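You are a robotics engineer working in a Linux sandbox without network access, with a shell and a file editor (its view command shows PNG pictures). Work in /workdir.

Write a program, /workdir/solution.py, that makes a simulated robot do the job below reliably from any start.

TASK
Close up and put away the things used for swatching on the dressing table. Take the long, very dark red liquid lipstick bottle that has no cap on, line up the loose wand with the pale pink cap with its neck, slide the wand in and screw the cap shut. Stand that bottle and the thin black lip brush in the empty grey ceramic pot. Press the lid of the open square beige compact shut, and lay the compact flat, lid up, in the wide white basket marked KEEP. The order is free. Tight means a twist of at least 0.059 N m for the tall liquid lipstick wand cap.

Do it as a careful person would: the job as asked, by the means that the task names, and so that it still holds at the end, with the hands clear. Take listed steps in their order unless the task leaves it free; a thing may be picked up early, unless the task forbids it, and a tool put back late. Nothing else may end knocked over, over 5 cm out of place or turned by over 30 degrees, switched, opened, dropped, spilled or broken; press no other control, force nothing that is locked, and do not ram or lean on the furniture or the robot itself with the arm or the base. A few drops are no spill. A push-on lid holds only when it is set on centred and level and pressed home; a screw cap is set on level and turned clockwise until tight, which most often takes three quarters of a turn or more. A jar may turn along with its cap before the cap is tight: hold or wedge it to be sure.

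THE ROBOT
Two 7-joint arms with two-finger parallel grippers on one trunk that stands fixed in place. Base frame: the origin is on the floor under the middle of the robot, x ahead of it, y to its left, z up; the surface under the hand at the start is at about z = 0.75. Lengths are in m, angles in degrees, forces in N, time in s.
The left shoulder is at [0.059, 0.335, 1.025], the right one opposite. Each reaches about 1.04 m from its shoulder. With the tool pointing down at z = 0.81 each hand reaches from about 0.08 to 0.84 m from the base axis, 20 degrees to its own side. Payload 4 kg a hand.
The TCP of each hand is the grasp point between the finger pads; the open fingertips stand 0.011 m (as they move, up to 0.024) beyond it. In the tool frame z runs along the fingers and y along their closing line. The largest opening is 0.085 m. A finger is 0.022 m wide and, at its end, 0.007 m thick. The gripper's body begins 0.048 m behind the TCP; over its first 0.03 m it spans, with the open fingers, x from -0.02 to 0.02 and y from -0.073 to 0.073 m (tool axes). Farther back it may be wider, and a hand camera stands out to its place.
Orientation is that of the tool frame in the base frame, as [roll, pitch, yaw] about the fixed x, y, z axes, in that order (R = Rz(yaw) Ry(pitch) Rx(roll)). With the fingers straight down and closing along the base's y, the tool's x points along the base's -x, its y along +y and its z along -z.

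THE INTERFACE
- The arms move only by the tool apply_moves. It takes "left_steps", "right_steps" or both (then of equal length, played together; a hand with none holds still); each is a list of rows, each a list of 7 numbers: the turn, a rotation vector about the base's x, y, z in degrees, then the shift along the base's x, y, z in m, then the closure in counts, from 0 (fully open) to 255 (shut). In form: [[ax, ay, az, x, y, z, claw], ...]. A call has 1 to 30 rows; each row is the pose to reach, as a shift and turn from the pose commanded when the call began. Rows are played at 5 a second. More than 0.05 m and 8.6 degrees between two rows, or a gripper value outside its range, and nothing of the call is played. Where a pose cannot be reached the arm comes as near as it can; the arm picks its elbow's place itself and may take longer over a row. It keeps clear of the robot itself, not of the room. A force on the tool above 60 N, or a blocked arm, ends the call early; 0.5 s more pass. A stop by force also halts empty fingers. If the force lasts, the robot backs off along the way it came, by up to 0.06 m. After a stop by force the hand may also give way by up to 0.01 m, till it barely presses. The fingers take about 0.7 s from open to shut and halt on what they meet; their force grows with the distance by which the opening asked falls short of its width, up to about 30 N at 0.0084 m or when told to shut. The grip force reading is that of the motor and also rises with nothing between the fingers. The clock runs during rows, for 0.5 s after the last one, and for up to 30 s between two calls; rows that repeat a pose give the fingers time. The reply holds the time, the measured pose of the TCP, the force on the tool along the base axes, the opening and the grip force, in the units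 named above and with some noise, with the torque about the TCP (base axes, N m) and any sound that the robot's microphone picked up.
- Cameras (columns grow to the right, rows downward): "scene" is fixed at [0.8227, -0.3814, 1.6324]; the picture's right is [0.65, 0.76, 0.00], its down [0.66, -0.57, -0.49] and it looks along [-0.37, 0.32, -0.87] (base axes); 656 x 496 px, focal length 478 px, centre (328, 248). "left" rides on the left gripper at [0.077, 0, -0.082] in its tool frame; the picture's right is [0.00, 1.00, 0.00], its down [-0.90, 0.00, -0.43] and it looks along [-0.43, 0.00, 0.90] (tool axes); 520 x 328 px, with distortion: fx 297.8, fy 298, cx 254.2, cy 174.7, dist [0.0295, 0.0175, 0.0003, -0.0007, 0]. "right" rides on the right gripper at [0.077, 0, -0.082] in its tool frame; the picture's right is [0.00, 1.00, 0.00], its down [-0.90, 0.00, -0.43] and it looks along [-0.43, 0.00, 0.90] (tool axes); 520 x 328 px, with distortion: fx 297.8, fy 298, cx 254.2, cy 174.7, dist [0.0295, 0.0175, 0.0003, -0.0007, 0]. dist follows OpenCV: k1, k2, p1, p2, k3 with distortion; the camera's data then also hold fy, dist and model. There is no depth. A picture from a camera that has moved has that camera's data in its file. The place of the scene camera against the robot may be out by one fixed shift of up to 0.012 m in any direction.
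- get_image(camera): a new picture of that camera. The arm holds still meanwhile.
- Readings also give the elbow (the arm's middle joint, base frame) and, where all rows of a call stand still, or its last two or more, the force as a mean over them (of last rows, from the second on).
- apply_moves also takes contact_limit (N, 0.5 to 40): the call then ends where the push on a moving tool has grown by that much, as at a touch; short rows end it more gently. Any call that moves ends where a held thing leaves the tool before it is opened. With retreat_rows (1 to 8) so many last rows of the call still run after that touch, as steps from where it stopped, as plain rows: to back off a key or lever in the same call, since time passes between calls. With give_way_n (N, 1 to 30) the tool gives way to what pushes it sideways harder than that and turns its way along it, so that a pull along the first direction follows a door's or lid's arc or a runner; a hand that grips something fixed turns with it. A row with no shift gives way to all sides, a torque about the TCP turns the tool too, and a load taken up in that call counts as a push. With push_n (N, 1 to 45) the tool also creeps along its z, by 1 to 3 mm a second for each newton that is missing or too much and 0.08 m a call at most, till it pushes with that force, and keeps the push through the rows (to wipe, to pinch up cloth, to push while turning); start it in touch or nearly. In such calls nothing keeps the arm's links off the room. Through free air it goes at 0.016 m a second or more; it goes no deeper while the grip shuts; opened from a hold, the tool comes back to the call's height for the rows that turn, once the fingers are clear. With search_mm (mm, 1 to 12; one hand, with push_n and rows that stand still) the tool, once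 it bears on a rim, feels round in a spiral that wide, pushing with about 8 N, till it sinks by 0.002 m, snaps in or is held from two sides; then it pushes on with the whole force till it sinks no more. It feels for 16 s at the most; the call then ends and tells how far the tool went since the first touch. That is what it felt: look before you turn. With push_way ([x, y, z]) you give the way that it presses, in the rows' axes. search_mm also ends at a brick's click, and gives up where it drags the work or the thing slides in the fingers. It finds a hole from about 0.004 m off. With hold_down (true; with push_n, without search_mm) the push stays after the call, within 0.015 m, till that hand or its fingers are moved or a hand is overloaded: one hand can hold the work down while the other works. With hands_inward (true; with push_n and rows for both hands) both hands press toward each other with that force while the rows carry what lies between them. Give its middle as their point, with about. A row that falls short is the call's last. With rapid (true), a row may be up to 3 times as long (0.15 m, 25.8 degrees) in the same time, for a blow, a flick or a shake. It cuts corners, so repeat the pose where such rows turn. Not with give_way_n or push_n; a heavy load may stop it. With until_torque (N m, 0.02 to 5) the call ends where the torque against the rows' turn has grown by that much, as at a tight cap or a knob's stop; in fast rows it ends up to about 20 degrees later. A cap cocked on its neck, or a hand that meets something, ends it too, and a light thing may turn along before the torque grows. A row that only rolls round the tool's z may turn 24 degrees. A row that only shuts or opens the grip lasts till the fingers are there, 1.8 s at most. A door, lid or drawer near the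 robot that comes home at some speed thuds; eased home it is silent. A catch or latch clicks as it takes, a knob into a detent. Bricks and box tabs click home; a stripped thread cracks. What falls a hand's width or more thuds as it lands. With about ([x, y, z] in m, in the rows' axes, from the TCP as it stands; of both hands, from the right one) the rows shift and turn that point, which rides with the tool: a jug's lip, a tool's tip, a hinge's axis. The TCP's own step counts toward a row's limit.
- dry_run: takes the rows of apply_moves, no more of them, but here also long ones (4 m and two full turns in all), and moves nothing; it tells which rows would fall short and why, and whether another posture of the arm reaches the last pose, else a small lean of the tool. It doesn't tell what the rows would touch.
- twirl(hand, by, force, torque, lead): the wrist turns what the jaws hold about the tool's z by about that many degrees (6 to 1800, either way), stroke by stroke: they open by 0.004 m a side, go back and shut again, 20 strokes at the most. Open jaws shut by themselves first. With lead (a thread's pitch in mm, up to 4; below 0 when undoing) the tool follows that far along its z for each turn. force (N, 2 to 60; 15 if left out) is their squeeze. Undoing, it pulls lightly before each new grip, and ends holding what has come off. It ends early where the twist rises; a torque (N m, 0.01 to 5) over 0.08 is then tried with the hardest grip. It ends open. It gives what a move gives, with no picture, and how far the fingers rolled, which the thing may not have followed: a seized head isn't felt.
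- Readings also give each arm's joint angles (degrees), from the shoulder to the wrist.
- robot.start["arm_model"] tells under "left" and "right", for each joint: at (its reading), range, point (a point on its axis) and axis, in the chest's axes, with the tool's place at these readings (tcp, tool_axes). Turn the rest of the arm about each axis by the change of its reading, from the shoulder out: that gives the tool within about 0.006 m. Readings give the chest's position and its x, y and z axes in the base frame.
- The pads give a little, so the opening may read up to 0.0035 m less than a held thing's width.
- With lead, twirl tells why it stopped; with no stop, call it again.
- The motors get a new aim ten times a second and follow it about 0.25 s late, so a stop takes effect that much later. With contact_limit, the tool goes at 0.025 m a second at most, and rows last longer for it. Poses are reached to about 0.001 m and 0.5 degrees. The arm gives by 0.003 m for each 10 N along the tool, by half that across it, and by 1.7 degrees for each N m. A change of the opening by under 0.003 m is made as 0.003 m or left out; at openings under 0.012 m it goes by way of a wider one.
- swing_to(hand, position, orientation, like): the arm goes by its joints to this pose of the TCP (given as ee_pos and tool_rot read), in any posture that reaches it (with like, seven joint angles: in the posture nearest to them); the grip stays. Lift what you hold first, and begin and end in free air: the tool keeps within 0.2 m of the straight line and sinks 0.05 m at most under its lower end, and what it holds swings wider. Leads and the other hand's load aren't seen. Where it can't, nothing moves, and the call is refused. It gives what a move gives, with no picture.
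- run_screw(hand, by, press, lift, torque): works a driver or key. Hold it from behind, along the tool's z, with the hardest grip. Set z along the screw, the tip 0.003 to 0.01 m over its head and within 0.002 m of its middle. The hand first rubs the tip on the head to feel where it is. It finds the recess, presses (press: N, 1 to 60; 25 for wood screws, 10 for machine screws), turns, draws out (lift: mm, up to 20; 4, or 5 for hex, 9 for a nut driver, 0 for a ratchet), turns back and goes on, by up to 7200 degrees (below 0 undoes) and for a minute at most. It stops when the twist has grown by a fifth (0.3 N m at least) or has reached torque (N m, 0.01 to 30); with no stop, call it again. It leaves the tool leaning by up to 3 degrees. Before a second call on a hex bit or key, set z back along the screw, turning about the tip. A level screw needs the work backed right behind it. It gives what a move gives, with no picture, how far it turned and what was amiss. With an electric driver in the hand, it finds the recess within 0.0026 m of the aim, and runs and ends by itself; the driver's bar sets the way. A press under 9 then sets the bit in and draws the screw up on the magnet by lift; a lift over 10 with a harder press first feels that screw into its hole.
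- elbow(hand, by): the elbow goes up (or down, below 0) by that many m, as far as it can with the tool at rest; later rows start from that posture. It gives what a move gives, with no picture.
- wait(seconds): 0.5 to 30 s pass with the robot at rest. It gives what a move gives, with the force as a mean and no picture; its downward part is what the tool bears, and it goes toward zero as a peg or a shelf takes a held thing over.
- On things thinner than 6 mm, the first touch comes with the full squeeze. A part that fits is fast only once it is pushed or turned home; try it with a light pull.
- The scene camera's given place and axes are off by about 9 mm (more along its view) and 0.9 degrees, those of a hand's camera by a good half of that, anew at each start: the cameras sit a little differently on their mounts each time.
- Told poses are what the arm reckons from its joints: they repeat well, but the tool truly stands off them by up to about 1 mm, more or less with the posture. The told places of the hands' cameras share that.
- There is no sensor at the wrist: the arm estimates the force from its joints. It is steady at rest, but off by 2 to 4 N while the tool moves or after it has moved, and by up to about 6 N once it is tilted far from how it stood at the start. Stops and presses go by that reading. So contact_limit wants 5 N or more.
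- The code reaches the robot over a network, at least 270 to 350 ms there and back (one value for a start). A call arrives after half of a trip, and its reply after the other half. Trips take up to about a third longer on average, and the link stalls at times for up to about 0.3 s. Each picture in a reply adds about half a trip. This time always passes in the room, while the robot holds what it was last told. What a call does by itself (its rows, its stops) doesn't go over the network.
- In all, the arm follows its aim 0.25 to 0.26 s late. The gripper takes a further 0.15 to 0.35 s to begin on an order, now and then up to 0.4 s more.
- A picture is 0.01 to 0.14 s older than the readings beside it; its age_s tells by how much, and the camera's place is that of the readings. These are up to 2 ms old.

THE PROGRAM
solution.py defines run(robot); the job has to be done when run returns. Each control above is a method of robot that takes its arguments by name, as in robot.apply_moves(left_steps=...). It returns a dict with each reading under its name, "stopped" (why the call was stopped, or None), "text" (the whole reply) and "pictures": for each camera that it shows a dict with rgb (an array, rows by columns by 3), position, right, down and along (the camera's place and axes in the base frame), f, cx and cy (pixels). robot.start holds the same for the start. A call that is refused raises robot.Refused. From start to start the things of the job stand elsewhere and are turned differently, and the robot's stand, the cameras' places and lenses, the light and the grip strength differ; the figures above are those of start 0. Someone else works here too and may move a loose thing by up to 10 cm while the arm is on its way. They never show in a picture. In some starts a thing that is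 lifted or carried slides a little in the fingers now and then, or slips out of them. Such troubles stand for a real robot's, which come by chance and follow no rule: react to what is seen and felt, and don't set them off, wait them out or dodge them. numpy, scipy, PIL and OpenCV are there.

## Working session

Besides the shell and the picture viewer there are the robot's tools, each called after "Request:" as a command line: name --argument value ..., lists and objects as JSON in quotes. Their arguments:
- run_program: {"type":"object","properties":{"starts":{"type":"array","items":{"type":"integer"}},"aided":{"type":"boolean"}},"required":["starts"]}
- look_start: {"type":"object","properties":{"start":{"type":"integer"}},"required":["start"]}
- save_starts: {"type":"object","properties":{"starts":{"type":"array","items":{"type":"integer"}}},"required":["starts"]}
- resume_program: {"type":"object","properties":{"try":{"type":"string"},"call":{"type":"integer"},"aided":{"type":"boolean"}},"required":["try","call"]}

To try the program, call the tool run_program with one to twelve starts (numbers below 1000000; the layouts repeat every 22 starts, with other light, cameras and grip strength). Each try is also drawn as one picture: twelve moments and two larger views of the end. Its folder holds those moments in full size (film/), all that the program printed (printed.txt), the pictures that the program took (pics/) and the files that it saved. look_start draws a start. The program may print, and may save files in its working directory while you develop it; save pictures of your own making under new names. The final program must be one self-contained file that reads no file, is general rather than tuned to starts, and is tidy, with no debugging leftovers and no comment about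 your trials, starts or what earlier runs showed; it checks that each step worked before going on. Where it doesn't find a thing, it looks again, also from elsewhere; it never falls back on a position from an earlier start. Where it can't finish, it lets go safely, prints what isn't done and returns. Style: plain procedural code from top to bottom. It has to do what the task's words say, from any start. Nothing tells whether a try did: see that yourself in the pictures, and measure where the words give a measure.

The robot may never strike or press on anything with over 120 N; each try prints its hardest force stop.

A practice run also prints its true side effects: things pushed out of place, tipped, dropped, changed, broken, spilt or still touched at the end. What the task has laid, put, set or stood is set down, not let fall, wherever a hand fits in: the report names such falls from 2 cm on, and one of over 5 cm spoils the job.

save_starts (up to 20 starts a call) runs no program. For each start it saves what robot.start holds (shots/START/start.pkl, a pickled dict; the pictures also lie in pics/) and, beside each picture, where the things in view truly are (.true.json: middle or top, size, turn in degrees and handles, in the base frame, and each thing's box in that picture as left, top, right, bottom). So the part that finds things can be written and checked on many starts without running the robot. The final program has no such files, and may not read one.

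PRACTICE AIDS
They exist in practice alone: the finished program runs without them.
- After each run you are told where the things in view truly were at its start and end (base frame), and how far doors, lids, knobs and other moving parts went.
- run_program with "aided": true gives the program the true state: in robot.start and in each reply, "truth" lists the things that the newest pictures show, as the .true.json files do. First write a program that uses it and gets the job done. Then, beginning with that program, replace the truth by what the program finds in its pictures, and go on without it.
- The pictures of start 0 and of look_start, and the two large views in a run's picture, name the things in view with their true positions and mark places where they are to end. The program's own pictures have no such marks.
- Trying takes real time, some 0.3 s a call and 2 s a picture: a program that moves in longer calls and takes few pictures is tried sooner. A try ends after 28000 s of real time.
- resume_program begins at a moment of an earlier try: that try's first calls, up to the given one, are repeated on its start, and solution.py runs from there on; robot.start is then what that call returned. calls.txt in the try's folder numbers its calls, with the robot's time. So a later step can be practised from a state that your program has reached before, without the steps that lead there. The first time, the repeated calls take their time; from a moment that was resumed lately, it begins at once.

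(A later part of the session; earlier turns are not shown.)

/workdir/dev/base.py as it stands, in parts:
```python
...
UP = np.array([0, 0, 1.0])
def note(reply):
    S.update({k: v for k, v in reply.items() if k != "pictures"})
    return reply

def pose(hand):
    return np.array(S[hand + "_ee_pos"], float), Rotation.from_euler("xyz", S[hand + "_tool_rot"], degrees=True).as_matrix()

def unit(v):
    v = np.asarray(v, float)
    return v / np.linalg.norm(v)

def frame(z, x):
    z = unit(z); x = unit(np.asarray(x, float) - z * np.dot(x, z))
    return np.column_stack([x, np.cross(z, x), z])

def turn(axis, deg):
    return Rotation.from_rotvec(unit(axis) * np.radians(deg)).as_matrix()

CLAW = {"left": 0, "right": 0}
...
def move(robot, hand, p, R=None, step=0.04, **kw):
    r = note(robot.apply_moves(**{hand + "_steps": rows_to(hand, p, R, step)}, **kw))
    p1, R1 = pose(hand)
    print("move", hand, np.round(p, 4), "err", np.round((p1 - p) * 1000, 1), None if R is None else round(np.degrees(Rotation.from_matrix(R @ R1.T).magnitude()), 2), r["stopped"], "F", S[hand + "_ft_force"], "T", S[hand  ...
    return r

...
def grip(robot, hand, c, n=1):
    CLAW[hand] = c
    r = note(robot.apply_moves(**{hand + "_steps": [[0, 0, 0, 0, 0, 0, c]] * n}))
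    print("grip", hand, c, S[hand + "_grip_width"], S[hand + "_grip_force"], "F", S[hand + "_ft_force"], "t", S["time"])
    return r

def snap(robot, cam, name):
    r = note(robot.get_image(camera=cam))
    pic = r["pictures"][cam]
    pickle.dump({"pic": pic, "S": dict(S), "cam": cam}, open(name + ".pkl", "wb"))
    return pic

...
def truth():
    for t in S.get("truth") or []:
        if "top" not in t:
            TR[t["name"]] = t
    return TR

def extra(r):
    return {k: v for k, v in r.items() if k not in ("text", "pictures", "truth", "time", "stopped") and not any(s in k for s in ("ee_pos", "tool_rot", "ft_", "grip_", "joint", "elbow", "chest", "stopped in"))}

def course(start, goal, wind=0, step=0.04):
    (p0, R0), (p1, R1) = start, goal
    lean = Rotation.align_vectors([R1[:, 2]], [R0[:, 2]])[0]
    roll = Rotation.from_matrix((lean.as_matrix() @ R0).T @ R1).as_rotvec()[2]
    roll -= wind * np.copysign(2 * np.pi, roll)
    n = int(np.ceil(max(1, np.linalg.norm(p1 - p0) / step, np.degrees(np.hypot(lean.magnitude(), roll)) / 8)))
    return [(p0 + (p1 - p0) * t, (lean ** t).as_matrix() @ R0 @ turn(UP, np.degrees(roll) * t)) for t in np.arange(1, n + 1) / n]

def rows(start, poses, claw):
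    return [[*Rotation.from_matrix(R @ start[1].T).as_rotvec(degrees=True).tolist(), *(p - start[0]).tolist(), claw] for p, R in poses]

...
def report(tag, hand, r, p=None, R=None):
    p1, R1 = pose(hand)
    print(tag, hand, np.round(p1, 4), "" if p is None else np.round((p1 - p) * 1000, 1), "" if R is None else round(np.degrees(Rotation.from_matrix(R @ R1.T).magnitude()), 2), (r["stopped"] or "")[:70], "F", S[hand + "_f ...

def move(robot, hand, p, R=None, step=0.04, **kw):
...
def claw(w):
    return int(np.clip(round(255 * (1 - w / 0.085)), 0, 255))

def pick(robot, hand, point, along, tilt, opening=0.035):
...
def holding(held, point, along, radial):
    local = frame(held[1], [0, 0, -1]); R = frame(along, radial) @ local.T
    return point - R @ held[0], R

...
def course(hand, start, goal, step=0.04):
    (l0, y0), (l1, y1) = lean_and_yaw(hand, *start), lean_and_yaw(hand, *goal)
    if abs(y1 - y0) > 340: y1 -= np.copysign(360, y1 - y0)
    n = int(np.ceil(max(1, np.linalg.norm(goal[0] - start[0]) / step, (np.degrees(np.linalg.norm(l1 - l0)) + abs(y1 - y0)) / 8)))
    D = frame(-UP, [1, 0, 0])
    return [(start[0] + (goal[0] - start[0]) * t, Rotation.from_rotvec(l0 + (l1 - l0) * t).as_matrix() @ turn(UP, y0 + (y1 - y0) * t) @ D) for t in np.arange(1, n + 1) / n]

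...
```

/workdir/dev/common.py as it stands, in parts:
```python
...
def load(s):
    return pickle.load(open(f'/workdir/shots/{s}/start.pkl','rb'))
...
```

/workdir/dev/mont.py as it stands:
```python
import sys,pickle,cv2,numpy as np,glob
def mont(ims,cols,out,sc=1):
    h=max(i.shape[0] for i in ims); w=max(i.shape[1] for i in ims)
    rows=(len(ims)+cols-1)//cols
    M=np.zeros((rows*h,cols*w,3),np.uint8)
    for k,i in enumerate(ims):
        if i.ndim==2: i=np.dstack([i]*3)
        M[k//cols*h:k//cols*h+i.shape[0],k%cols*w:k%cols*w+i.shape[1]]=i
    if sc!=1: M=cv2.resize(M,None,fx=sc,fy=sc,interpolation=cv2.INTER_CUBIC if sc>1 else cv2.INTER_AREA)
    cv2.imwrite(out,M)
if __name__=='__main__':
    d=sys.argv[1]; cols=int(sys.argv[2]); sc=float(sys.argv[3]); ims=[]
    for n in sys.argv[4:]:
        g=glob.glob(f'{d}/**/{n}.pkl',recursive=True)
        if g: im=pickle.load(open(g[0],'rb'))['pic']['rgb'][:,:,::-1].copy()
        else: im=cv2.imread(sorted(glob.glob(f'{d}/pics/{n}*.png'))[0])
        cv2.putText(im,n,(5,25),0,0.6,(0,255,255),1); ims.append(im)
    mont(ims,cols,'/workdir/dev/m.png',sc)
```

Request:
resume_program --try "006_start22" --call 41 --aided true

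```text
start 22: the program ran to its end; ended at 174 s after 28 calls; force stops 0; side effects: liquid is still touched; picture: runs/007_start22/film.png
truly, at the start (base frame, m): lip brush middle [0.403, -0.23, 0.753], turned -90.0 degrees; brush pot top [0.732, -0.295, 0.754], turned 94.0 degrees; tall liquid lipstick middle [0.434, 0.1, 0.758], turned -90.0 degrees; blush compact lid middle [0.584, 0.016, 0.793], turned to 80.0 degrees (shut 0.0, open 135.0); blush compact middle [0.553, 0.01, 0.754], turned -78.0 degrees; keep basket top [0.698, 0.1, 0.752], turned -90.0 degrees; tall liquid lipstick wand cap middle [0.485, 0.24, 0.758], turned -90.0 degrees; brush pot middle [0.732, -0.295, 0.792], turned 94.0 degrees; cooler door middle [0.787, -0.365, 0.88], turned to 0.0 degrees (shut 0.0, open 115.0); keep basket middle [0.698, 0.1, 0.778], turned -90.0 degrees; round liquid lipstick middle [0.646, 0.399, 0.758], turned -139.0 degrees
truly, at the end (base frame, m): lip brush middle [0.403, -0.23, 0.753], turned -90.0 degrees; brush pot top [0.732, -0.295, 0.754], turned 94.0 degrees; tall liquid lipstick middle [0.507, -0.103, 0.816], turned -156.0 degrees; blush compact lid middle [0.584, 0.016, 0.793], turned to 80.0 degrees (shut 0.0, open 135.0); blush compact middle [0.553, 0.01, 0.754], turned -78.0 degrees; keep basket top [0.698, 0.1, 0.752], turned -90.0 degrees; tall liquid lipstick wand cap middle [0.5, -0.097, 0.825], turned 97.0 degrees; brush pot middle [0.732, -0.295, 0.792], turned 94.0 degrees; keep basket middle [0.698, 0.1, 0.778], turned -90.0 degrees; desk calendar middle [0.87, -0.205, 0.785], turned -90.0 degrees; cooler door middle [0.787, -0.365, 0.88], turned to 0.0 degrees (shut 0.0, open 115.0); parcel scale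 middle [0.915, -0.025, 0.759], turned -90.0 degrees
truly, parts that move: blush compact lid turns from 0 (shut) to 135 (open) degrees: 80 at the start, 80 to 80 on the way, 80 at the end; cooler door turns from 0 (shut) to 115 (open) degrees: 0 at the start, 0 to 0 on the way, 0 at the end; lipstick carton flap turns from 0 (shut) to 170 (open) degrees: -0 at the start, -0 to -0 on the way, -0 at the end; lipstick carton flap turns from 0 (shut) to 170 (open) degrees: -0 at the start, -0 to -0 on the way, -0 at the end; lipstick twist barrel turns from 0 (shut) to 360 (open) degrees: -0 at the start, -0 to -0 on the way, -0 at the end; lipstick carton flap turns from 0 (shut) to 170 (open) degrees: -0 at the start, -0 to -0 on the way, -0 at the end; right unit top drawer slides from 0 (shut) to 400 (open) mm: 0 at the start, 0 to 0 on the way, 0 at the end; parcel scale tare button slides from 0 (shut) to 2 (open) mm: -0 at the start, -0 to -0 on the way, -0 at the end
T [-0.09, 0.13, -0.12] w 0.0348 0.0 [18, 41, -40, 123, -43, -36, -5] t 76.7 
open left [-1.7  2.7  2.4] [-0.06  0.13 -0.19] ax F 3.86 ax T -0.039 right [-2.3 -0.5 -1. ] [ 0.32 -0.11 -0.46] ax F 0.32 ax T -0.546 | cap -87.0 45 bot -156.0 45 d 0.0158
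twirl left [ 0.4673 -0.071   0.8644]    F [-1.3, 2.1, 1.6] T [-0.1, 0.14, -0.19] w 0.0256 0.1 [66, 35, 26, 125, 19, -25, 94] t 89.7 {'right_mean force': [-3.35, -0.03, -0.67], 'fingers rolled': 180.0, 'strokes': 2}
None
after left [-1.3  1.9  1.8] [-0.09  0.16 -0.16] ax F 2.85 ax T 0.012 right [-3.2  0.  -0.7] [ 0.35 -0.33 -0.39] ax F 1.25 ax T -0.616 | cap 93.0 45 bot -156.0 45 d 0.0146
twirl left [ 0.4622 -0.0759  0.8582]    F [-1.6, 1.7, 1.2] T [0.07, 0.0, -0.11] w 0.0256 0.0 [91, 55, 69, 125, 53, -48, 44] t 113.1 {'right_mean force': [-1.57, 0.24, 0.09], 'fingers rolled': 180.0, 'strokes': 3}
None
after left [-1.6  1.7  1.1] [ 0.09  0.   -0.12] ax F 2.43 ax T -0.133 right [-2.3  0.1 -0.4] [ 0.27 -0.34 -0.47] ax F 1.02 ax T -0.633 | cap -83.0 45 bot -156.0 45 d 0.0146
twirl left [ 0.473  -0.0749  0.8589]   the twist at the wrist rose to the torque asked for F [-2.1, 0.6, 1.7] T [0.06, -0.09, 0.04] w 0.026 0.0 [90, 57, 71, 124, 56, -51, 38] t 143.3 {'right_mean force': [-0.82, -1.56, 0.83], 'fingers rolled': 170.0, 'strokes': 4}
the twist at the wrist rose to the torque asked for
after left [-2.   0.7  1.7] [ 0.05 -0.05  0.02] ax F 2.6 ax T -0.036 right [-1.  -1.6  0.7] [ 0.09 -0.15 -0.33] ax F 0.28 ax T -0.349 | cap 101.0 45 bot -156.0 45 d 0.0129
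twirl left [ 0.4725 -0.0745  0.8586]   the twist at the wrist rose to the torque asked for F [-1.4, 1.7, 1.7] T [-0.04, -0.07, -0.02] w 0.026 0.1 [90, 57, 71, 124, 55, -51, 41] t 157.1 {'right_mean force': [-0.94, -1.44, -0.69], 'fingers rolled': 2.0, 'strokes': 2}
the twist at the wrist rose to the torque asked for
after left [-1.5  1.6  1.5] [-0.05 -0.08 -0.02] ax F 2.61 ax T -0.024 right [-1.  -1.4 -0.7] [ 0.25 -0.12 -0.38] ax F -0.6 ax T -0.457 | cap 97.0 45 bot -156.0 45 d 0.0129
twirl left [ 0.4727 -0.0743  0.8585]   the twist at the wrist rose to the torque asked for F [-2.6, 2.0, 0.9] T [-0.09, -0.13, -0.04] w 0.0256 0.1 [90, 56, 71, 124, 55, -50, 43] t 171.2 {'right_mean force': [-2.46, -0.81, -0.02], 'fingers rolled': 1.0, 'strokes': 2}
the twist at the wrist rose to the torque asked for
after left [-2.5  2.1  0.8] [-0.11 -0.11 -0.07] ax F 2.9 ax T -0.041 right [-2.5 -0.9  0. ] [ 0.22 -0.17 -0.5 ] ax F 0.94 ax T -0.548 | cap 97.0 45 bot -156.0 45 d 0.0129
```

```bash
cd /workdir; D=$(ls -d runs/* | tail -1); cut -c1-520 $D/printed.txt | head -20; python3 dev/mont.py $D 3 1 R1 L1 R2 L2 T0 T4; tail -3 $D/calls.txt
```

```text
held left [ 1.2 -0.3  2.1] [ 0.38  0.33 -0.17] ax F 0.68 ax T -0.171 right [-1.8 -0.5 -0.2] [ 0.19 -0.15 -0.44] ax F 0.6 ax T -0.48 | cap -87.0 45 bot -156.0 45 d 0.0158
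held left [ 1.1 -0.3  1.9] [ 0.36  0.31 -0.15] ax F 0.59 ax T -0.155 right [-1.7 -0.5 -0.2] [ 0.21 -0.15 -0.45] ax F 0.55 ax T -0.498 | cap -87.0 45 bot -156.0 45 d 0.0158
grip left 150 0.0348 0.0 F [1.3, -0.2, 2.1] t 66.9
open left [ 1.3 -0.4  2.1] [ 0.38  0.29 -0.15] ax F 0.57 ax T -0.176 right [-1.9 -0.5 -0.5] [ 0.23 -0.13 -0.44] ax F 0.45 ax T -0.493 | cap -87.0 45 bot -156.0 45 d 0.0158
cap rel [ 0.05781522 -0.00049163  0.01596186]
move left [ 0.47   -0.0534  0.8873] [-0.8  0.5 -0.4] 0.28  F [2.7, -0.9, 2.0] T [0.37, 0.31, -0.39] w 0.0348 0.1 [17, 52, -6, 72, -39, 75, 0] t 70.4 
move left [ 0.4529 -0.0568  0.8878] [ 1.4 -0.6  1.2] 0.38  F [-2.4, 2.6, 1.3] T [-0.17, -0.06, 0.09] w 0.0348 0.1 [17, 36, -41, 126, -45, -34, -4] t 74.5 
move left [ 0.4666 -0.0699  0.8646] [-1.2  0.3 -1. ] 0.25  F [-1.6, 2.9, 2.7] T [-0.09, 0.13, -0.12] w 0.0348 0.0 [18, 41, -40, 123, -43, -36, -5] t 76.7 
open left [-1.7  2.7  2.4] [-0.06  0.13 -0.19] ax F 3.86 ax T -0.039 right [-2.3 -0.5 -1. ] [ 0.32 -0.11 -0.46] ax F 0.32 ax T -0.546 | cap -87.0 45 bot -156.0 45 d 0.0158
twirl left [ 0.4673 -0.071   0.8644]    F [-1.3, 2.1, 1.6] T [-0.1, 0.14, -0.19] w 0.0256 0.1 [66, 35, 26, 125, 19, -25, 94] t 89.7 {'right_mean force': [-3.35, -0.03, -0.67], 'fingers rolled': 180.0, 'strokes': 2}
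None
after left [-1.3  1.9  1.8] [-0.09  0.16 -0.16] ax F 2.85 ax T 0.012 right [-3.2  0.  -0.7] [ 0.35 -0.33 -0.39] ax F 1.25 ax T -0.616 | cap 93.0 45 bot -156.0 45 d 0.0146
twirl left [ 0.4622 -0.0759  0.8582]    F [-1.6, 1.7, 1.2] T [0.07, 0.0, -0.11] w 0.0256 0.0 [91, 55, 69, 125, 53, -48, 44] t 113.1 {'right_mean force': [-1.57, 0.24, 0.09], 'fingers rolled': 180.0, 'strokes': 3}
None
after left [-1.6  1.7  1.1] [ 0.09  0.   -0.12] ax F 2.43 ax T -0.133 right [-2.3  0.1 -0.4] [ 0.27 -0.34 -0.47] ax F 1.02 ax T -0.633 | cap -83.0 45 bot -156.0 45 d 0.0146
twirl left [ 0.473  -0.0749  0.8589]   the twist at the wrist rose to the torque asked for F [-2.1, 0.6, 1.7] T [0.06, -0.09, 0.04] w 0.026 0.0 [90, 57, 71, 124, 56, -51, 38] t 143.3 {'right_mean force': [-0.82, -1.56, 0.83], 'fingers rolled': 170.0, 'strokes': 4}
the twist at the wrist rose to the torque asked for
after left [-2.   0.7  1.7] [ 0.05 -0.05  0.02] ax F 2.6 ax T -0.036 right [-1.  -1.6  0.7] [ 0.09 -0.15 -0.33] ax F 0.28 ax T -0.349 | cap 101.0 45 bot -156.0 45 d 0.0129
twirl left [ 0.4725 -0.0745  0.8586]   the twist at the wrist rose to the torque asked for F [-1.4, 1.7, 1.7] T [-0.04, -0.07, -0.02] w 0.026 0.1 [90, 57, 71, 124, 55, -51, 41] t 157.1 {'right_mean force': [-0.94, -1.44, -0.69], 'fingers rolled': 2.0, 'strokes': 2}
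the twist at the wrist rose to the torque asked for
67 171.2 s twirl
68 173.1 s wait
69 173.6 s get_image
```

View /workdir/dev/m.png

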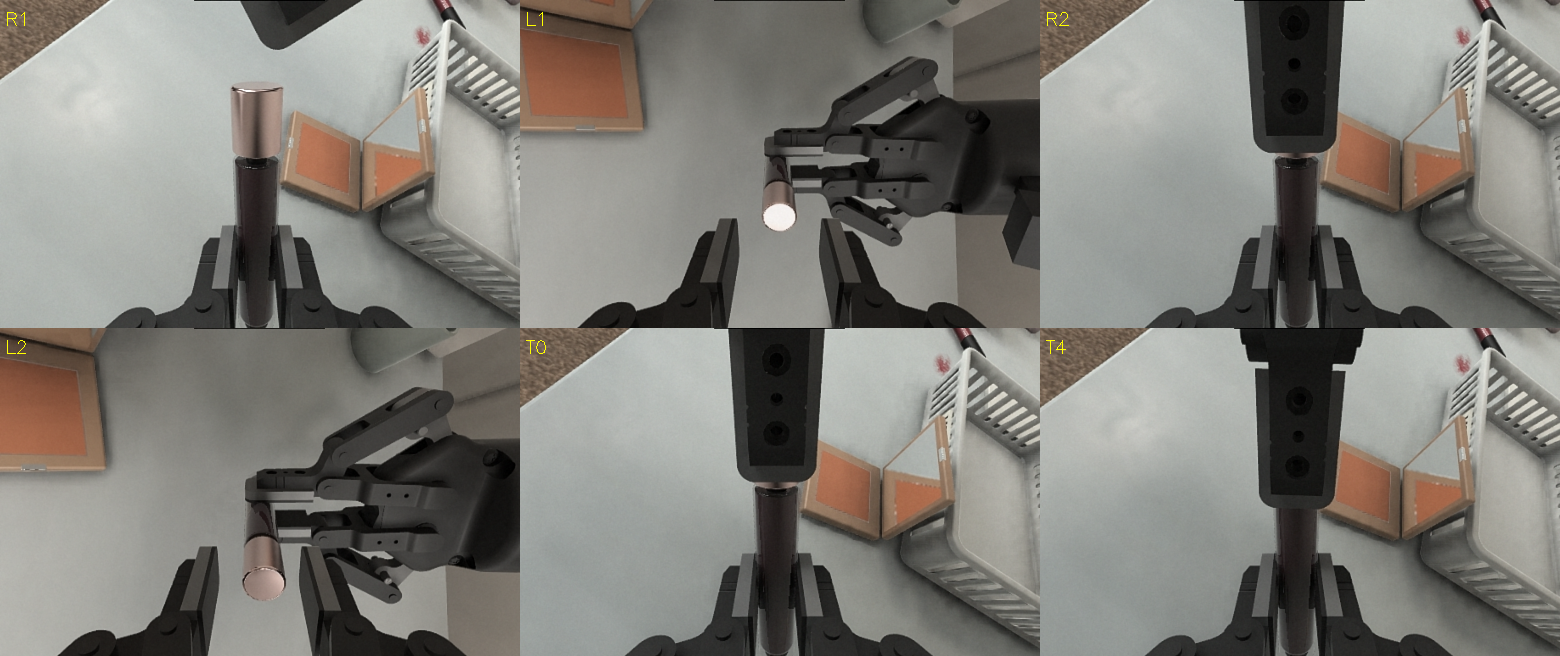

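```bash
cd /workdir; python3 - <<'E'
import pickle,numpy as np
from scipy.spatial.transform import Rotation
np.set_printoptions(precision=4,suppress=True)
for n in 'R0 R1 R2 T0 T1 T2 T3 T4'.split():
    S=pickle.load(open(f'runs/007_start22/{n}.pkl','rb'))['S']
    R=Rotation.from_euler('xyz',S['right_tool_rot'],degrees=True).as_matrix();L=Rotation.from_euler('xyz',S['left_tool_rot'],degrees=True).as_matrix()
    print(n,S['right_ee_pos'],S['right_tool_rot'],R.T@(np.array(S['left_ee_pos'])-S['right_ee_pos']),R.T@L[:,2],R.T@L[:,0],S['left_elbow'],S['right_elbow'])
E
ls runs/007_start22/film
```

```text
R0 [0.5115, -0.1192, 0.8209] [145.6, -44.3, 139.3] [0.0643 0.017  0.0158] [-0.4963 -0.8681  0.0078] [-0.8681  0.4963  0.01  ] [0.3971, 0.2191, 1.2519] [0.365, -0.5989, 1.135]
R1 [0.5114, -0.1194, 0.8208] [145.6, -44.4, 139.3] [0.0997 0.0164 0.0168] [-0.5012 -0.8653  0.0057] [-0.8652  0.5013  0.009 ] [0.379, 0.2331, 1.2819] [0.3641, -0.5991, 1.135]
R2 [0.5115, -0.1192, 0.8209] [145.6, -44.3, 139.3] [ 0.0779 -0.0018  0.0169] [-1.     -0.0005  0.0003] [-0.0005  1.     -0.0046] [0.3251, 0.2489, 1.341] [0.3651, -0.5989, 1.1351]
T0 [0.5115, -0.1192, 0.8209] [145.6, -44.3, 139.3] [ 0.0769 -0.0016  0.016 ] [-1.     -0.0009  0.0017] [ 0.0009 -0.9999  0.0105] [0.1671, 0.105, 1.364] [0.3651, -0.5989, 1.1351]
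T1 [0.5115, -0.1192, 0.8209] [145.6, -44.3, 139.3] [ 0.0731 -0.0102  0.0161] [-0.9998 -0.0191  0.0028] [ 0.0191 -0.9998  0.0078] [0.0601, -0.0191, 1.261] [0.3651, -0.5989, 1.1351]
T2 [0.5115, -0.1192, 0.8209] [145.6, -44.3, 139.3] [ 0.0681 -0.0006  0.016 ] [-0.9995 -0.0328  0.0024] [ 0.0326 -0.998  -0.0545] [0.068, -0.0259, 1.2489] [0.3651, -0.5989, 1.1351]
T3 [0.5115, -0.1192, 0.8209] [145.6, -44.3, 139.3] [ 0.0684 -0.0009  0.0164] [-0.9997 -0.0233  0.001 ] [ 0.0233 -0.9997 -0.0062] [0.0661, -0.0259, 1.249] [0.3651, -0.5989, 1.1351]
T4 [0.5115, -0.1192, 0.8209] [145.6, -44.3, 139.3] [ 0.0683 -0.0007  0.0166] [-0.9996 -0.0299  0.0017] [ 0.03   -0.9993  0.0238] [0.069, -0.0239, 1.2519] [0.3651, -0.5989, 1.1351]
00_0s.png
01_11s.png
02_24s.png
03_30s.png
04_41s.png
05_54s.png
06_61s.png
07_74s.png
08_90s.png
09_113s.png
10_157s.png
11_174s.png
```

View /workdir/runs/007_start22/film.png

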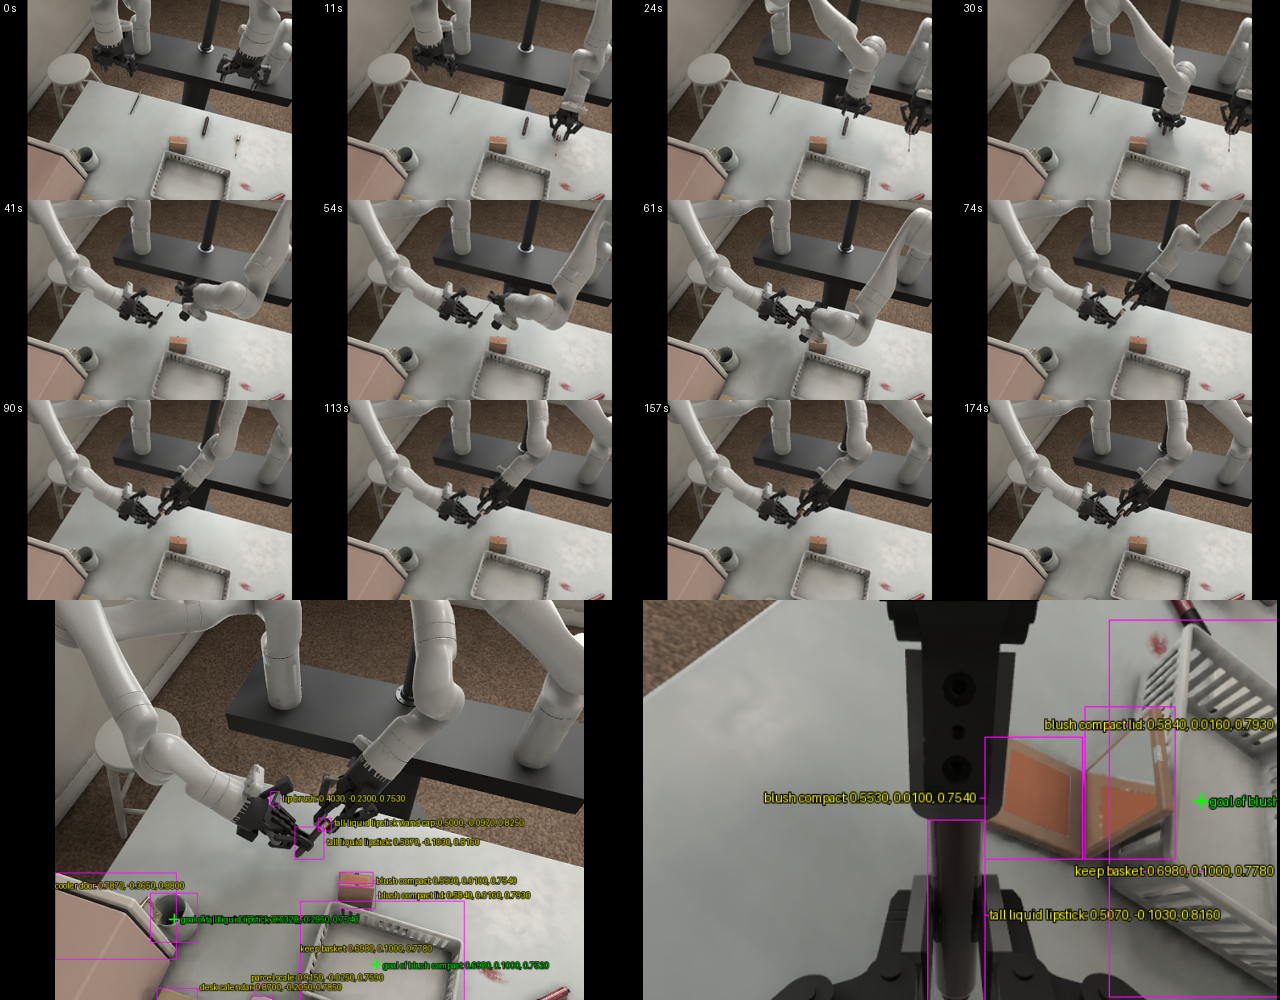

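```bash
cd /workdir; cat > dev/e5.py <<'E'
def both(robot, tag, u, secs=1.0):
    note(robot.wait(seconds=secs))
    out = []
    for h in ("left", "right"):
        p, R = pose(h); F = np.array(S[h + "_ft_force"]); T = np.array(S[h + "_ft_torque"])
        out += [h, F, "axT", round(T @ u, 3)]
    t = truth(); a, b = t["tall liquid lipstick wand cap"], t["tall liquid lipstick"]
    print(tag, *out, "| cap", a["yaw"], a["tilt"], "bot", b["yaw"], b["tilt"], "d", round((np.array(a["centre"]) - b["centre"]) @ u, 4))
def direction(e, az):
    e, az = np.radians([e, az]); return np.array([np.cos(e) * np.cos(az), np.cos(e) * np.sin(az), np.sin(e)])
def run(robot):
    note(robot.start)
    T = dict(truth()); X = np.array([1.0, 0, 0])
    w = np.array(T["tall liquid lipstick wand cap"]["centre"]); b = np.array(T["tall liquid lipstick"]["centre"]); w[2] = b[2] = 0.7585
    hw = pick(robot, "left", w - X * 0.039, X, 22)
    move(robot, "left", [0.47, 0.32, 0.9])
    hb = pick(robot, "right", b + X * 0.006, -X, 0)
    u = direction(25, 150); n = unit(UP - u * u[2])
    rL, rR = turn(u, 45) @ n, turn(u, -45) @ n
    N = np.array([0.48, -0.08, 0.825])
    move(robot, "right", *holding(hb, N - 0.052 * u, u, rR))
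    def wand_at(gap, **kw):
        return move(robot, "left", *holding(hw, N + (0.086 + gap) * u, -u, rL), **kw)
    for gap in (0.03, 0.012, 0.004):
        wand_at(gap)
        snap(robot, "left", f"L{int(gap*1000)}"); snap(robot, "right", f"R{int(gap*1000)}")
    wand_at(-0.012, step=0.002, contact_limit=5)
    wand_at(-0.085, step=0.004, contact_limit=6)
    snap(robot, "left", f"Lend"); snap(robot, "right", f"Rend")
    both(robot, "in", u)
    grip(robot, "left", claw(0.035))
    move(robot, "left", pose("left")[0] + 0.04 * u)
    move(robot, "left", pose("left")[0] + 0.06 * UP + 0.05 * u)
    u = direction(68, 85); N = np.array([0.48, -0.08, 0.865])
    move(robot, "right", *holding(hb, N - 0.052 * u, u, UP))
    p, R = pose("right"); u = R[:, 0]; N = p + R @ hb[0] + 0.052 * u
    R = frame(-u, turn(UP, 10) @ X)
    move(robot, "left", N + 0.07 * u, R); snap(robot, "left", f"Lt"); snap(robot, "right", f"Rt")
    both(robot, "open", u)
    for tq in [0.075] * 6 + [0.1, 0.15, 0.2, 0.3, 0.45, 0.7]:
        CLAW["left"] = claw(0.03)
        move(robot, "left", N + 0.022 * u, R, step=0.01)
        r = note(robot.twirl(hand="left", by=120, force=15, lead=2.0, torque=tq))
        report(f"twirl {tq}", "left", r); both(robot, "after", u)
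    move(robot, "left", N + 0.07 * u, R); snap(robot, "right", f"Rz")
E
cat dev/base.py dev/e5.py > solution.py
```

```text
(no output)
```

Request:
run_program --starts '[22]' --aided true

```text
start 22: the program ran to its end; ended at 148 s after 81 calls; force stops 0; side effects: liquid is still touched; picture: runs/008_start22/film.png
truly, at the start (base frame, m): lip brush middle [0.403, -0.23, 0.753], turned -90.0 degrees; brush pot top [0.732, -0.295, 0.754], turned 94.0 degrees; tall liquid lipstick middle [0.434, 0.1, 0.758], turned -90.0 degrees; blush compact lid middle [0.584, 0.016, 0.793], turned to 80.0 degrees (shut 0.0, open 135.0); blush compact middle [0.553, 0.01, 0.754], turned -78.0 degrees; keep basket top [0.698, 0.1, 0.752], turned -90.0 degrees; tall liquid lipstick wand cap middle [0.485, 0.24, 0.758], turned -90.0 degrees; brush pot middle [0.732, -0.295, 0.792], turned 94.0 degrees; cooler door middle [0.787, -0.365, 0.88], turned to 0.0 degrees (shut 0.0, open 115.0); keep basket middle [0.698, 0.1, 0.778], turned -90.0 degrees; round liquid lipstick middle [0.646, 0.399, 0.758], turned -139.0 degrees
truly, at the end (base frame, m): lip brush middle [0.403, -0.23, 0.753], turned -90.0 degrees; tall liquid lipstick middle [0.478, -0.106, 0.796], turned 165.0 degrees; blush compact lid middle [0.584, 0.016, 0.793], turned to 80.0 degrees (shut 0.0, open 135.0); blush compact middle [0.553, 0.01, 0.754], turned -78.0 degrees; keep basket top [0.698, 0.1, 0.752], turned -90.0 degrees; tall liquid lipstick wand cap middle [0.478, -0.1, 0.811], turned -107.0 degrees; keep basket middle [0.698, 0.1, 0.778], turned -90.0 degrees; brush pot middle [0.732, -0.295, 0.792], turned 94.0 degrees; cooler door middle [0.787, -0.365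, 0.88], turned to 0.0 degrees (shut 0.0, open 115.0); desk calendar middle [0.87, -0.205, 0.785], turned -90.0 degrees
truly, parts that move: blush compact lid turns from 0 (shut) to 135 (open) degrees: 80 at the start, 80 to 80 on the way, 80 at the end; cooler door turns from 0 (shut) to 115 (open) degrees: 0 at the start, 0 to 0 on the way, 0 at the end; lipstick carton flap turns from 0 (shut) to 170 (open) degrees: -0 at the start, -0 to -0 on the way, -0 at the end; lipstick carton flap turns from 0 (shut) to 170 (open) degrees: -0 at the start, -0 to -0 on the way, -0 at the end; lipstick twist barrel turns from 0 (shut) to 360 (open) degrees: -0 at the start, -0 to -0 on the way, -0 at the end; lipstick carton flap turns from 0 (shut) to 170 (open) degrees: -0 at the start, -0 to -0 on the way, -0 at the end; parcel scale tare button slides from 0 (shut) to 2 (open) mm: -0 at the start, -0 to -0 on the way, -0 at the end
 jaws are shut, and hold nothing F [-1.3, 0.2, 2.5] T [0.21, 0.13, -0.09] w 0.0 21.7 [19, 40, -22, 86, -6, 43, -41] t 118.3 {'right_mean force': [-1.86, -0.81, 0.01], 'fingers rolled': 0.0, 'strokes': 0}
after left [-1.2  0.1  2.6] axT -0.051 right [-1.9 -0.8  0. ] axT -0.372 | cap -107.0 22 bot 165.0 22 d 0.0161
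move left [ 0.4802 -0.0722  0.8854] [ 0.2 -0.   0.1] 0.25  F [-1.6, 1.0, 1.9] T [0.04, -0.1, 0.03] w 0.03 0.1 [20, 40, -22, 86, -5, 42, -41] t 121.7 
twirl 0.2 left [ 0.4802 -0.0722  0.8854]   the jaws are shut, and hold nothing F [-1.5, 0.9, 1.9] T [0.05, -0.11, 0.02] w 0.0 21.8 [20, 40, -22, 86, -5, 42, -41] t 124.7 {'right_mean force': [-1.96, -0.81, -0.06], 'fingers rolled': 0.0, 'strokes': 0}
after left [-1.4  0.9  1.9] axT -0.014 right [-2.  -0.8 -0.1] axT -0.371 | cap -107.0 22 bot 165.0 22 d 0.0162
move left [ 0.479  -0.0729  0.885 ] [-1.  -0.7 -0.3] 0.25  F [0.2, 1.7, 1.6] T [-0.03, 0.22, 0.0] w 0.03 0.1 [20, 40, -22, 87, -5, 42, -41] t 128.1 
twirl 0.3 left [ 0.4794 -0.0725  0.8848]   the jaws are shut, and hold nothing F [-0.7, 1.6, 1.5] T [0.04, 0.2, 0.0] w 0.0 21.7 [20, 40, -22, 86, -5, 43, -42] t 131.1 {'right_mean force': [-1.95, -0.79, -0.03], 'fingers rolled': 0.0, 'strokes': 0}
after left [-0.7  1.6  1.5] axT 0.061 right [-2.  -0.8  0. ] axT -0.384 | cap -107.0 22 bot 165.0 22 d 0.0165
move left [ 0.4803 -0.0721  0.8853] [ 0.3  0.1 -0. ] 0.39  F [-1.5, 0.2, 1.2] T [0.14, 0.18, 0.1] w 0.03 0.1 [20, 40, -22, 86, -5, 43, -41] t 134.5 
twirl 0.45 left [ 0.4803 -0.0721  0.8854]   the jaws are shut, and hold nothing F [-1.6, 0.2, 1.3] T [0.14, 0.16, 0.09] w 0.0 22.0 [20, 40, -22, 86, -5, 43, -41] t 137.6 {'right_mean force': [-2.02, -0.82, -0.05], 'fingers rolled': 0.0, 'strokes': 0}
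after left [-1.5  0.3  1.4] axT 0.142 right [-2.  -0.8  0. ] axT -0.369 | cap -107.0 22 bot 165.0 22 d 0.0161
move left [ 0.4802 -0.0721  0.8854] [0.2 0.1 0.1] 0.36  F [-0.9, 0.5, 1.6] T [0.12, 0.12, 0.07] w 0.03 0.2 [20, 40, -22, 87, -6, 42, -41] t 141.0 
twirl 0.7 left [ 0.4802 -0.0721  0.8854]   the jaws are shut, and hold nothing F [-0.9, 0.5, 1.6] T [0.09, 0.1, 0.08] w 0.0 21.3 [20, 40, -22, 87, -6, 42, -41] t 144.0 {'right_mean force': [-1.95, -0.75, 0.08], 'fingers rolled': 0.0, 'strokes': 0}
after left [-0.9  0.4  1.6] axT 0.109 right [-2.  -0.8  0.1] axT -0.371 | cap -107.0 22 bot 165.0 22 d 0.0161
move left [ 0.481  -0.0546  0.9302] [-0.5 -0.3  0.4] 0.36  F [-0.3, -0.5, 1.4] T [0.24, 0.14, 0.06] w 0.03 0.1 [17, 36, -23, 85, -6, 49, -40] t 147.4
```

```bash
cd /workdir; D=$(ls -d runs/* | tail -1); tail -n +16 $D/printed.txt | sed -E "s/F \[[^]]*\] T \[[^]]*\]//; s/'right_mean force': \[[^]]*\],//" | cut -c1-260 | head -44; python3 dev/mont.py $D 3 1 L4 R4 Rend Lt Rt Rz; grep -n twirl $D/calls.txt | head -1
```

```text
move right [ 0.5189 -0.1161  0.8139] [-0.5 -0.2  0.6] 0.3   w 0.0168 26.5 [-40, 72, -65, 109, 30, 20, 118] t 36.8 
move left [ 0.3959 -0.0172  0.8874] [ 0.1 -0.4 -0.2] 0.12   w 0.0168 27.1 [-7, 46, -45, 103, -15, 39, -4] t 39.6 
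move left [ 0.4094 -0.0248  0.8796] [-0.5  0.2 -0.4] 0.22   w 0.0168 26.6 [-6, 47, -44, 100, -14, 40, -4] t 41.7 
move left [ 0.4165 -0.0284  0.877 ] [0.3 0.2 0.4] 0.38   w 0.0168 26.8 [-5, 48, -44, 99, -14, 40, -4] t 44.1 
move left [ 0.4286 -0.0364  0.8699] [-0.1 -0.5  0. ] 0.21   w 0.0168 26.7 [-3, 50, -43, 96, -14, 41, -4] t 48.0 
move left [ 0.4818 -0.0664  0.8414] [-4.2  2.6  2.4] 0.24 stopped in row 19 (left hand): the force on the tool changed by as muc  w 0.0168 27.0 [1, 57, -39, 83, -12, 46, -5] t 52.9 
in left [-1.  -0.3  1.5] axT -0.204 right [-1.2  0.8 -0.9] axT -0.423 | cap -98.0 65 bot -143.0 65 d 0.016
grip left 150 0.0348 0.0 F [-0.7, -0.4, 1.6] t 57.4
move left [ 0.4503 -0.0478  0.858 ] [-0.1  0.5 -0.4] 0.22   w 0.0348 0.0 [-1, 53, -41, 91, -13, 43, -4] t 58.5 
move left [ 0.411  -0.0253  0.9395] [-0.1 -0.2  0.4] 0.14   w 0.0348 0.3 [-6, 41, -45, 96, -17, 48, -7] t 60.0 
move right [ 0.4765 -0.1148  0.8225] [-0.5 -0.4 -0.1] 0.34   w 0.0168 0.3 [-50, 86, -66, 113, 8, 20, 96] t 63.1 
move left [ 0.4823 -0.0537  0.9298] [ 0.8  0.6 -0. ] 0.29   w 0.0348 0.1 [17, 36, -23, 85, -6, 48, -40] t 65.1 
open left [-0.7  0.8  0.9] axT 0.09 right [-1.7 -0.8  0.1] axT -0.379 | cap -107.0 22 bot 165.0 22 d 0.0165
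move left [ 0.48   -0.0725  0.8853] [-0.  -0.3 -0. ] 0.25   w 0.03 0.0 [20, 40, -22, 86, -5, 43, -41] t 70.1 
twirl 0.075 left [ 0.4803 -0.0722  0.8851]   the jaws are shut, and hold nothing  w 0.0 21.5 [20, 40, -22, 86, -5, 43, -41] t 73.1 { 'fingers rolled': 0.0, 'strokes': 0}
after left [-0.8  0.6  1.9] axT 0.109 right [-1.7 -0.8  0.1] axT -0.366 | cap -107.0 22 bot 165.0 22 d 0.0161
move left [ 0.4803 -0.0722  0.8851] [ 0.3 -0.  -0.2] 0.35   w 0.03 0.0 [20, 40, -22, 86, -5, 43, -41] t 76.6 
twirl 0.075 left [ 0.4802 -0.0723  0.885 ]   the jaws are shut, and hold nothing  w 0.0 22.1 [20, 40, -22, 86, -5, 42, -41] t 79.4 { 'fingers rolled': 0.0, 'strokes': 0}
after left [-0.4  0.4  2.3] axT 0.145 right [-1.8 -0.7 -0.1] axT -0.373 | cap -107.0 22 bot 165.0 22 d 0.0166
move left [ 0.4802 -0.0723  0.885 ] [ 0.2 -0.1 -0.3] 0.16   w 0.03 0.0 [20, 40, -22, 86, -5, 42, -41] t 82.9 
twirl 0.075 left [ 0.48   -0.0722  0.8852]   the jaws are shut, and hold nothing  w 0.0 21.7 [20, 40, -22, 87, -5, 42, -41] t 86.0 { 'fingers rolled': 0.0, 'strokes': 0}
after left [0.2 0.5 1.3] axT 0.158 right [-1.8 -0.7 -0.1] axT -0.356 | cap -107.0 22 bot 165.0 22 d 0.0161
move left [ 0.4801 -0.0722  0.8852] [ 0.1 -0.  -0.1] 0.3   w 0.03 0.1 [19, 40, -23, 86, -6, 43, -41] t 89.6 
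twirl 0.075 left [ 0.4801 -0.0722  0.8852]   the jaws are shut, and hold nothing  w 0.0 21.4 [19, 40, -23, 86, -6, 43, -41] t 92.3 { 'fingers rolled': 0.0, 'strokes': 0}
after left [ 0.5 -0.2  1.1] axT 0.032 right [-1.8 -0.7  0. ] axT -0.362 | cap -107.0 22 bot 165.0 22 d 0.0162
move left [ 0.48   -0.0723  0.8854] [-0.  -0.1  0.1] 0.47   w 0.03 0.1 [20, 40, -22, 86, -5, 43, -41] t 96.0 
twirl 0.075 left [ 0.48   -0.0723  0.8853]   the jaws are shut, and hold nothing  w 0.0 22.4 [20, 40, -22, 86, -5, 43, -41] t 99.0 { 'fingers rolled': 0.0, 'strokes': 0}
after left [-1.   0.4  2.2] axT -0.023 right [-1.8 -0.8 -0.1] axT -0.357 | cap -107.0 22 bot 165.0 22 d 0.0161
move left [ 0.4795 -0.0716  0.8861] [-0.5  0.6  0.8] 0.25   w 0.03 0.0 [20, 40, -22, 87, -5, 43, -41] t 102.5 
twirl 0.075 left [ 0.4796 -0.0715  0.886 ]   the jaws are shut, and hold nothing  w 0.0 21.6 [19, 40, -23, 86, -6, 43, -41] t 105.5 { 'fingers rolled': 0.0, 'strokes': 0}
after left [-0.6  0.9  1.6] axT 0.08 right [-1.9 -0.8  0. ] axT -0.357 | cap -107.0 22 bot 165.0 22 d 0.0161
move left [ 0.48   -0.0725  0.8852] [-0.  -0.3 -0.1] 0.25   w 0.03 0.0 [20, 40, -22, 86, -5, 42, -41] t 109.0 
twirl 0.1 left [ 0.48   -0.0725  0.8852]   the jaws are shut, and hold nothing  w 0.0 21.6 [20, 40, -22, 86, -5, 42, -41] t 112.0 { 'fingers rolled': 0.0, 'strokes': 0}
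after left [-1.4  0.3  2.1] axT 0.12 right [-1.8 -0.8  0. ] axT -0.366 | cap -107.0 22 bot 165.0 22 d 0.0162
move left [ 0.48   -0.0726  0.8852] [-0.  -0.4 -0.1] 0.25   w 0.03 0.0 [20, 40, -22, 86, -5, 42, -41] t 115.6 
twirl 0.15 left [ 0.4803 -0.0722  0.8853]   the jaws are shut, and hold nothing  w 0.0 21.7 [19, 40, -22, 86, -6, 43, -41] t 118.3 { 'fingers rolled': 0.0, 'strokes': 0}
after left [-1.2  0.1  2.6] axT -0.051 right [-1.9 -0.8  0. ] axT -0.372 | cap -107.0 22 bot 165.0 22 d 0.0161
move left [ 0.4802 -0.0722  0.8854] [ 0.2 -0.   0.1] 0.25   w 0.03 0.1 [20, 40, -22, 86, -5, 42, -41] t 121.7 
twirl 0.2 left [ 0.4802 -0.0722  0.8854]   the jaws are shut, and hold nothing  w 0.0 21.8 [20, 40, -22, 86, -5, 42, -41] t 124.7 { 'fingers rolled': 0.0, 'strokes': 0}
after left [-1.4  0.9  1.9] axT -0.014 right [-2.  -0.8 -0.1] axT -0.371 | cap -107.0 22 bot 165.0 22 d 0.0162
move left [ 0.479  -0.0729  0.885 ] [-1.  -0.7 -0.3] 0.25   w 0.03 0.1 [20, 40, -22, 87, -5, 42, -41] t 128.1 
twirl 0.3 left [ 0.4794 -0.0725  0.8848]   the jaws are shut, and hold nothing  w 0.0 21.7 [20, 40, -22, 86, -5, 43, -42] t 131.1 { 'fingers rolled': 0.0, 'strokes': 0}
after left [-0.7  1.6  1.5] axT 0.061 right [-2.  -0.8  0. ] axT -0.384 | cap -107.0 22 bot 165.0 22 d 0.0165
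move left [ 0.4803 -0.0721  0.8853] [ 0.3  0.1 -0. ] 0.39   w 0.03 0.1 [20, 40, -22, 86, -5, 43, -41] t 134.5 
45:45 73.1 s twirl
```

View /workdir/dev/m.png

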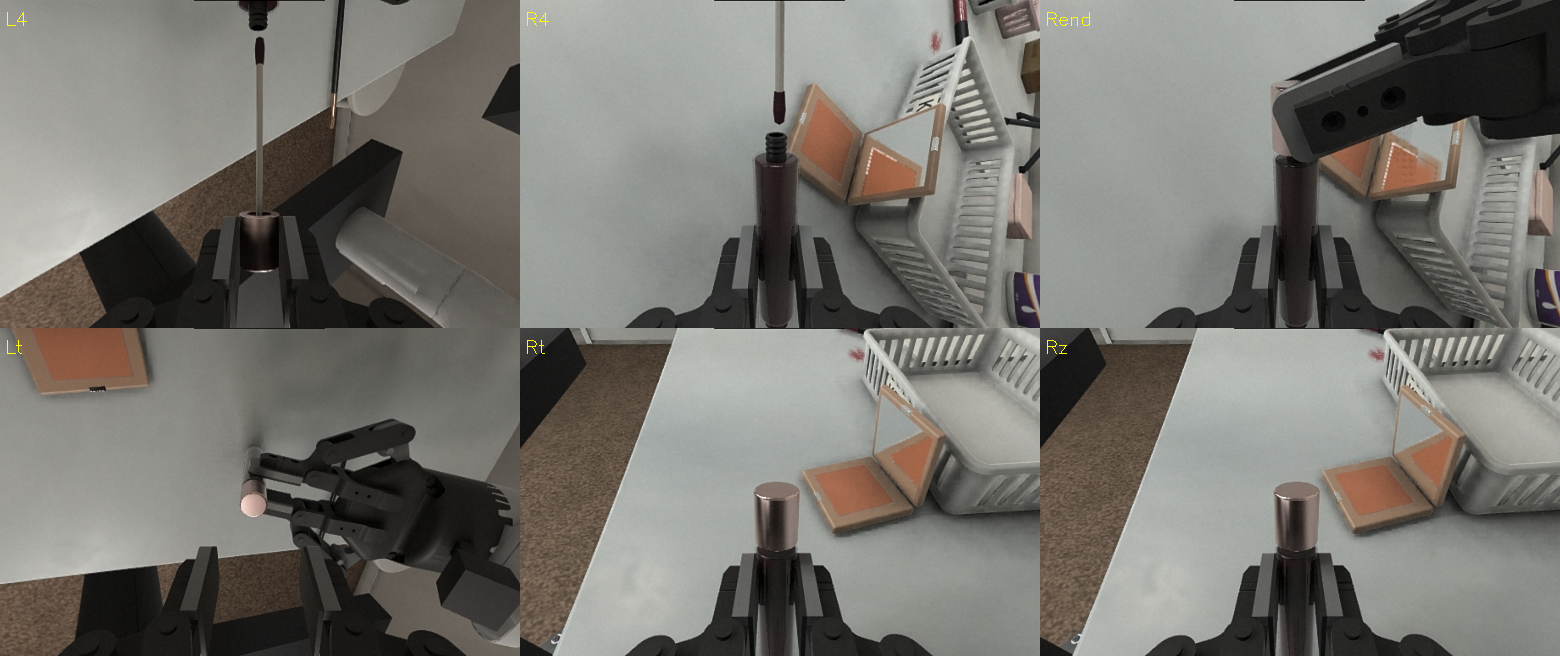

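```bash
cd /workdir; python3 - <<'E'
import pickle
for n in 'Rend Lt Rz'.split():
    S=pickle.load(open(f'runs/008_start22/{n}.pkl','rb'))['S']; print(n,S['time'],S['right_grip_force'],S['right_grip_width'])
E
sed -n 38,45p runs/008_start22/calls.txt
sed -n '1,/^def run/p' dev/e5.py > dev/e6.py; cat >> dev/e6.py <<'E'
    note(robot.start); CLAW.update(left=claw(0.03), right=255); X = np.array([1.0, 0, 0])
    p, R = pose("right"); u = R[:, 0]
    N = p + R @ [0, 0, 0.0165]; N = N + u * ((np.array(truth()["tall liquid lipstick"]["centre"]) - N) @ u + 0.046)
    R = frame(-u, turn(UP, 10) @ X)
    for tq in [0.075] * 6 + [0.1, 0.15, 0.2, 0.3, 0.45, 0.7]:
        CLAW["left"] = claw(0.03)
        note(robot.apply_moves(left_steps=rows(pose("left"), course("left", pose("left"), (N + 0.022 * u, R)), claw(0.03))))
        r = note(robot.twirl(hand="left", by=120, force=15, lead=2.0, torque=tq))
        print(tq, r["stopped"], extra(r), S["left_joint angles"], np.round(R.T @ (pose("left")[0] - N), 4), S["time"]); both(robot, "   ", u)
    move(robot, "left", N + 0.07 * u, R); snap(robot, "right", f"Rz")
E
cat dev/base.py dev/e6.py > solution.py
```

```text
Rend 52.9 27.0 0.0168
Lt 65.1 27.3 0.0163
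Rz 147.4 27.1 0.0163
38 60.0 s apply_moves
39 63.1 s apply_moves
40 65.1 s apply_moves
41 65.5 s get_image
42 66.1 s get_image
43 68.2 s wait
44 70.1 s apply_moves
45 73.1 s twirl
```

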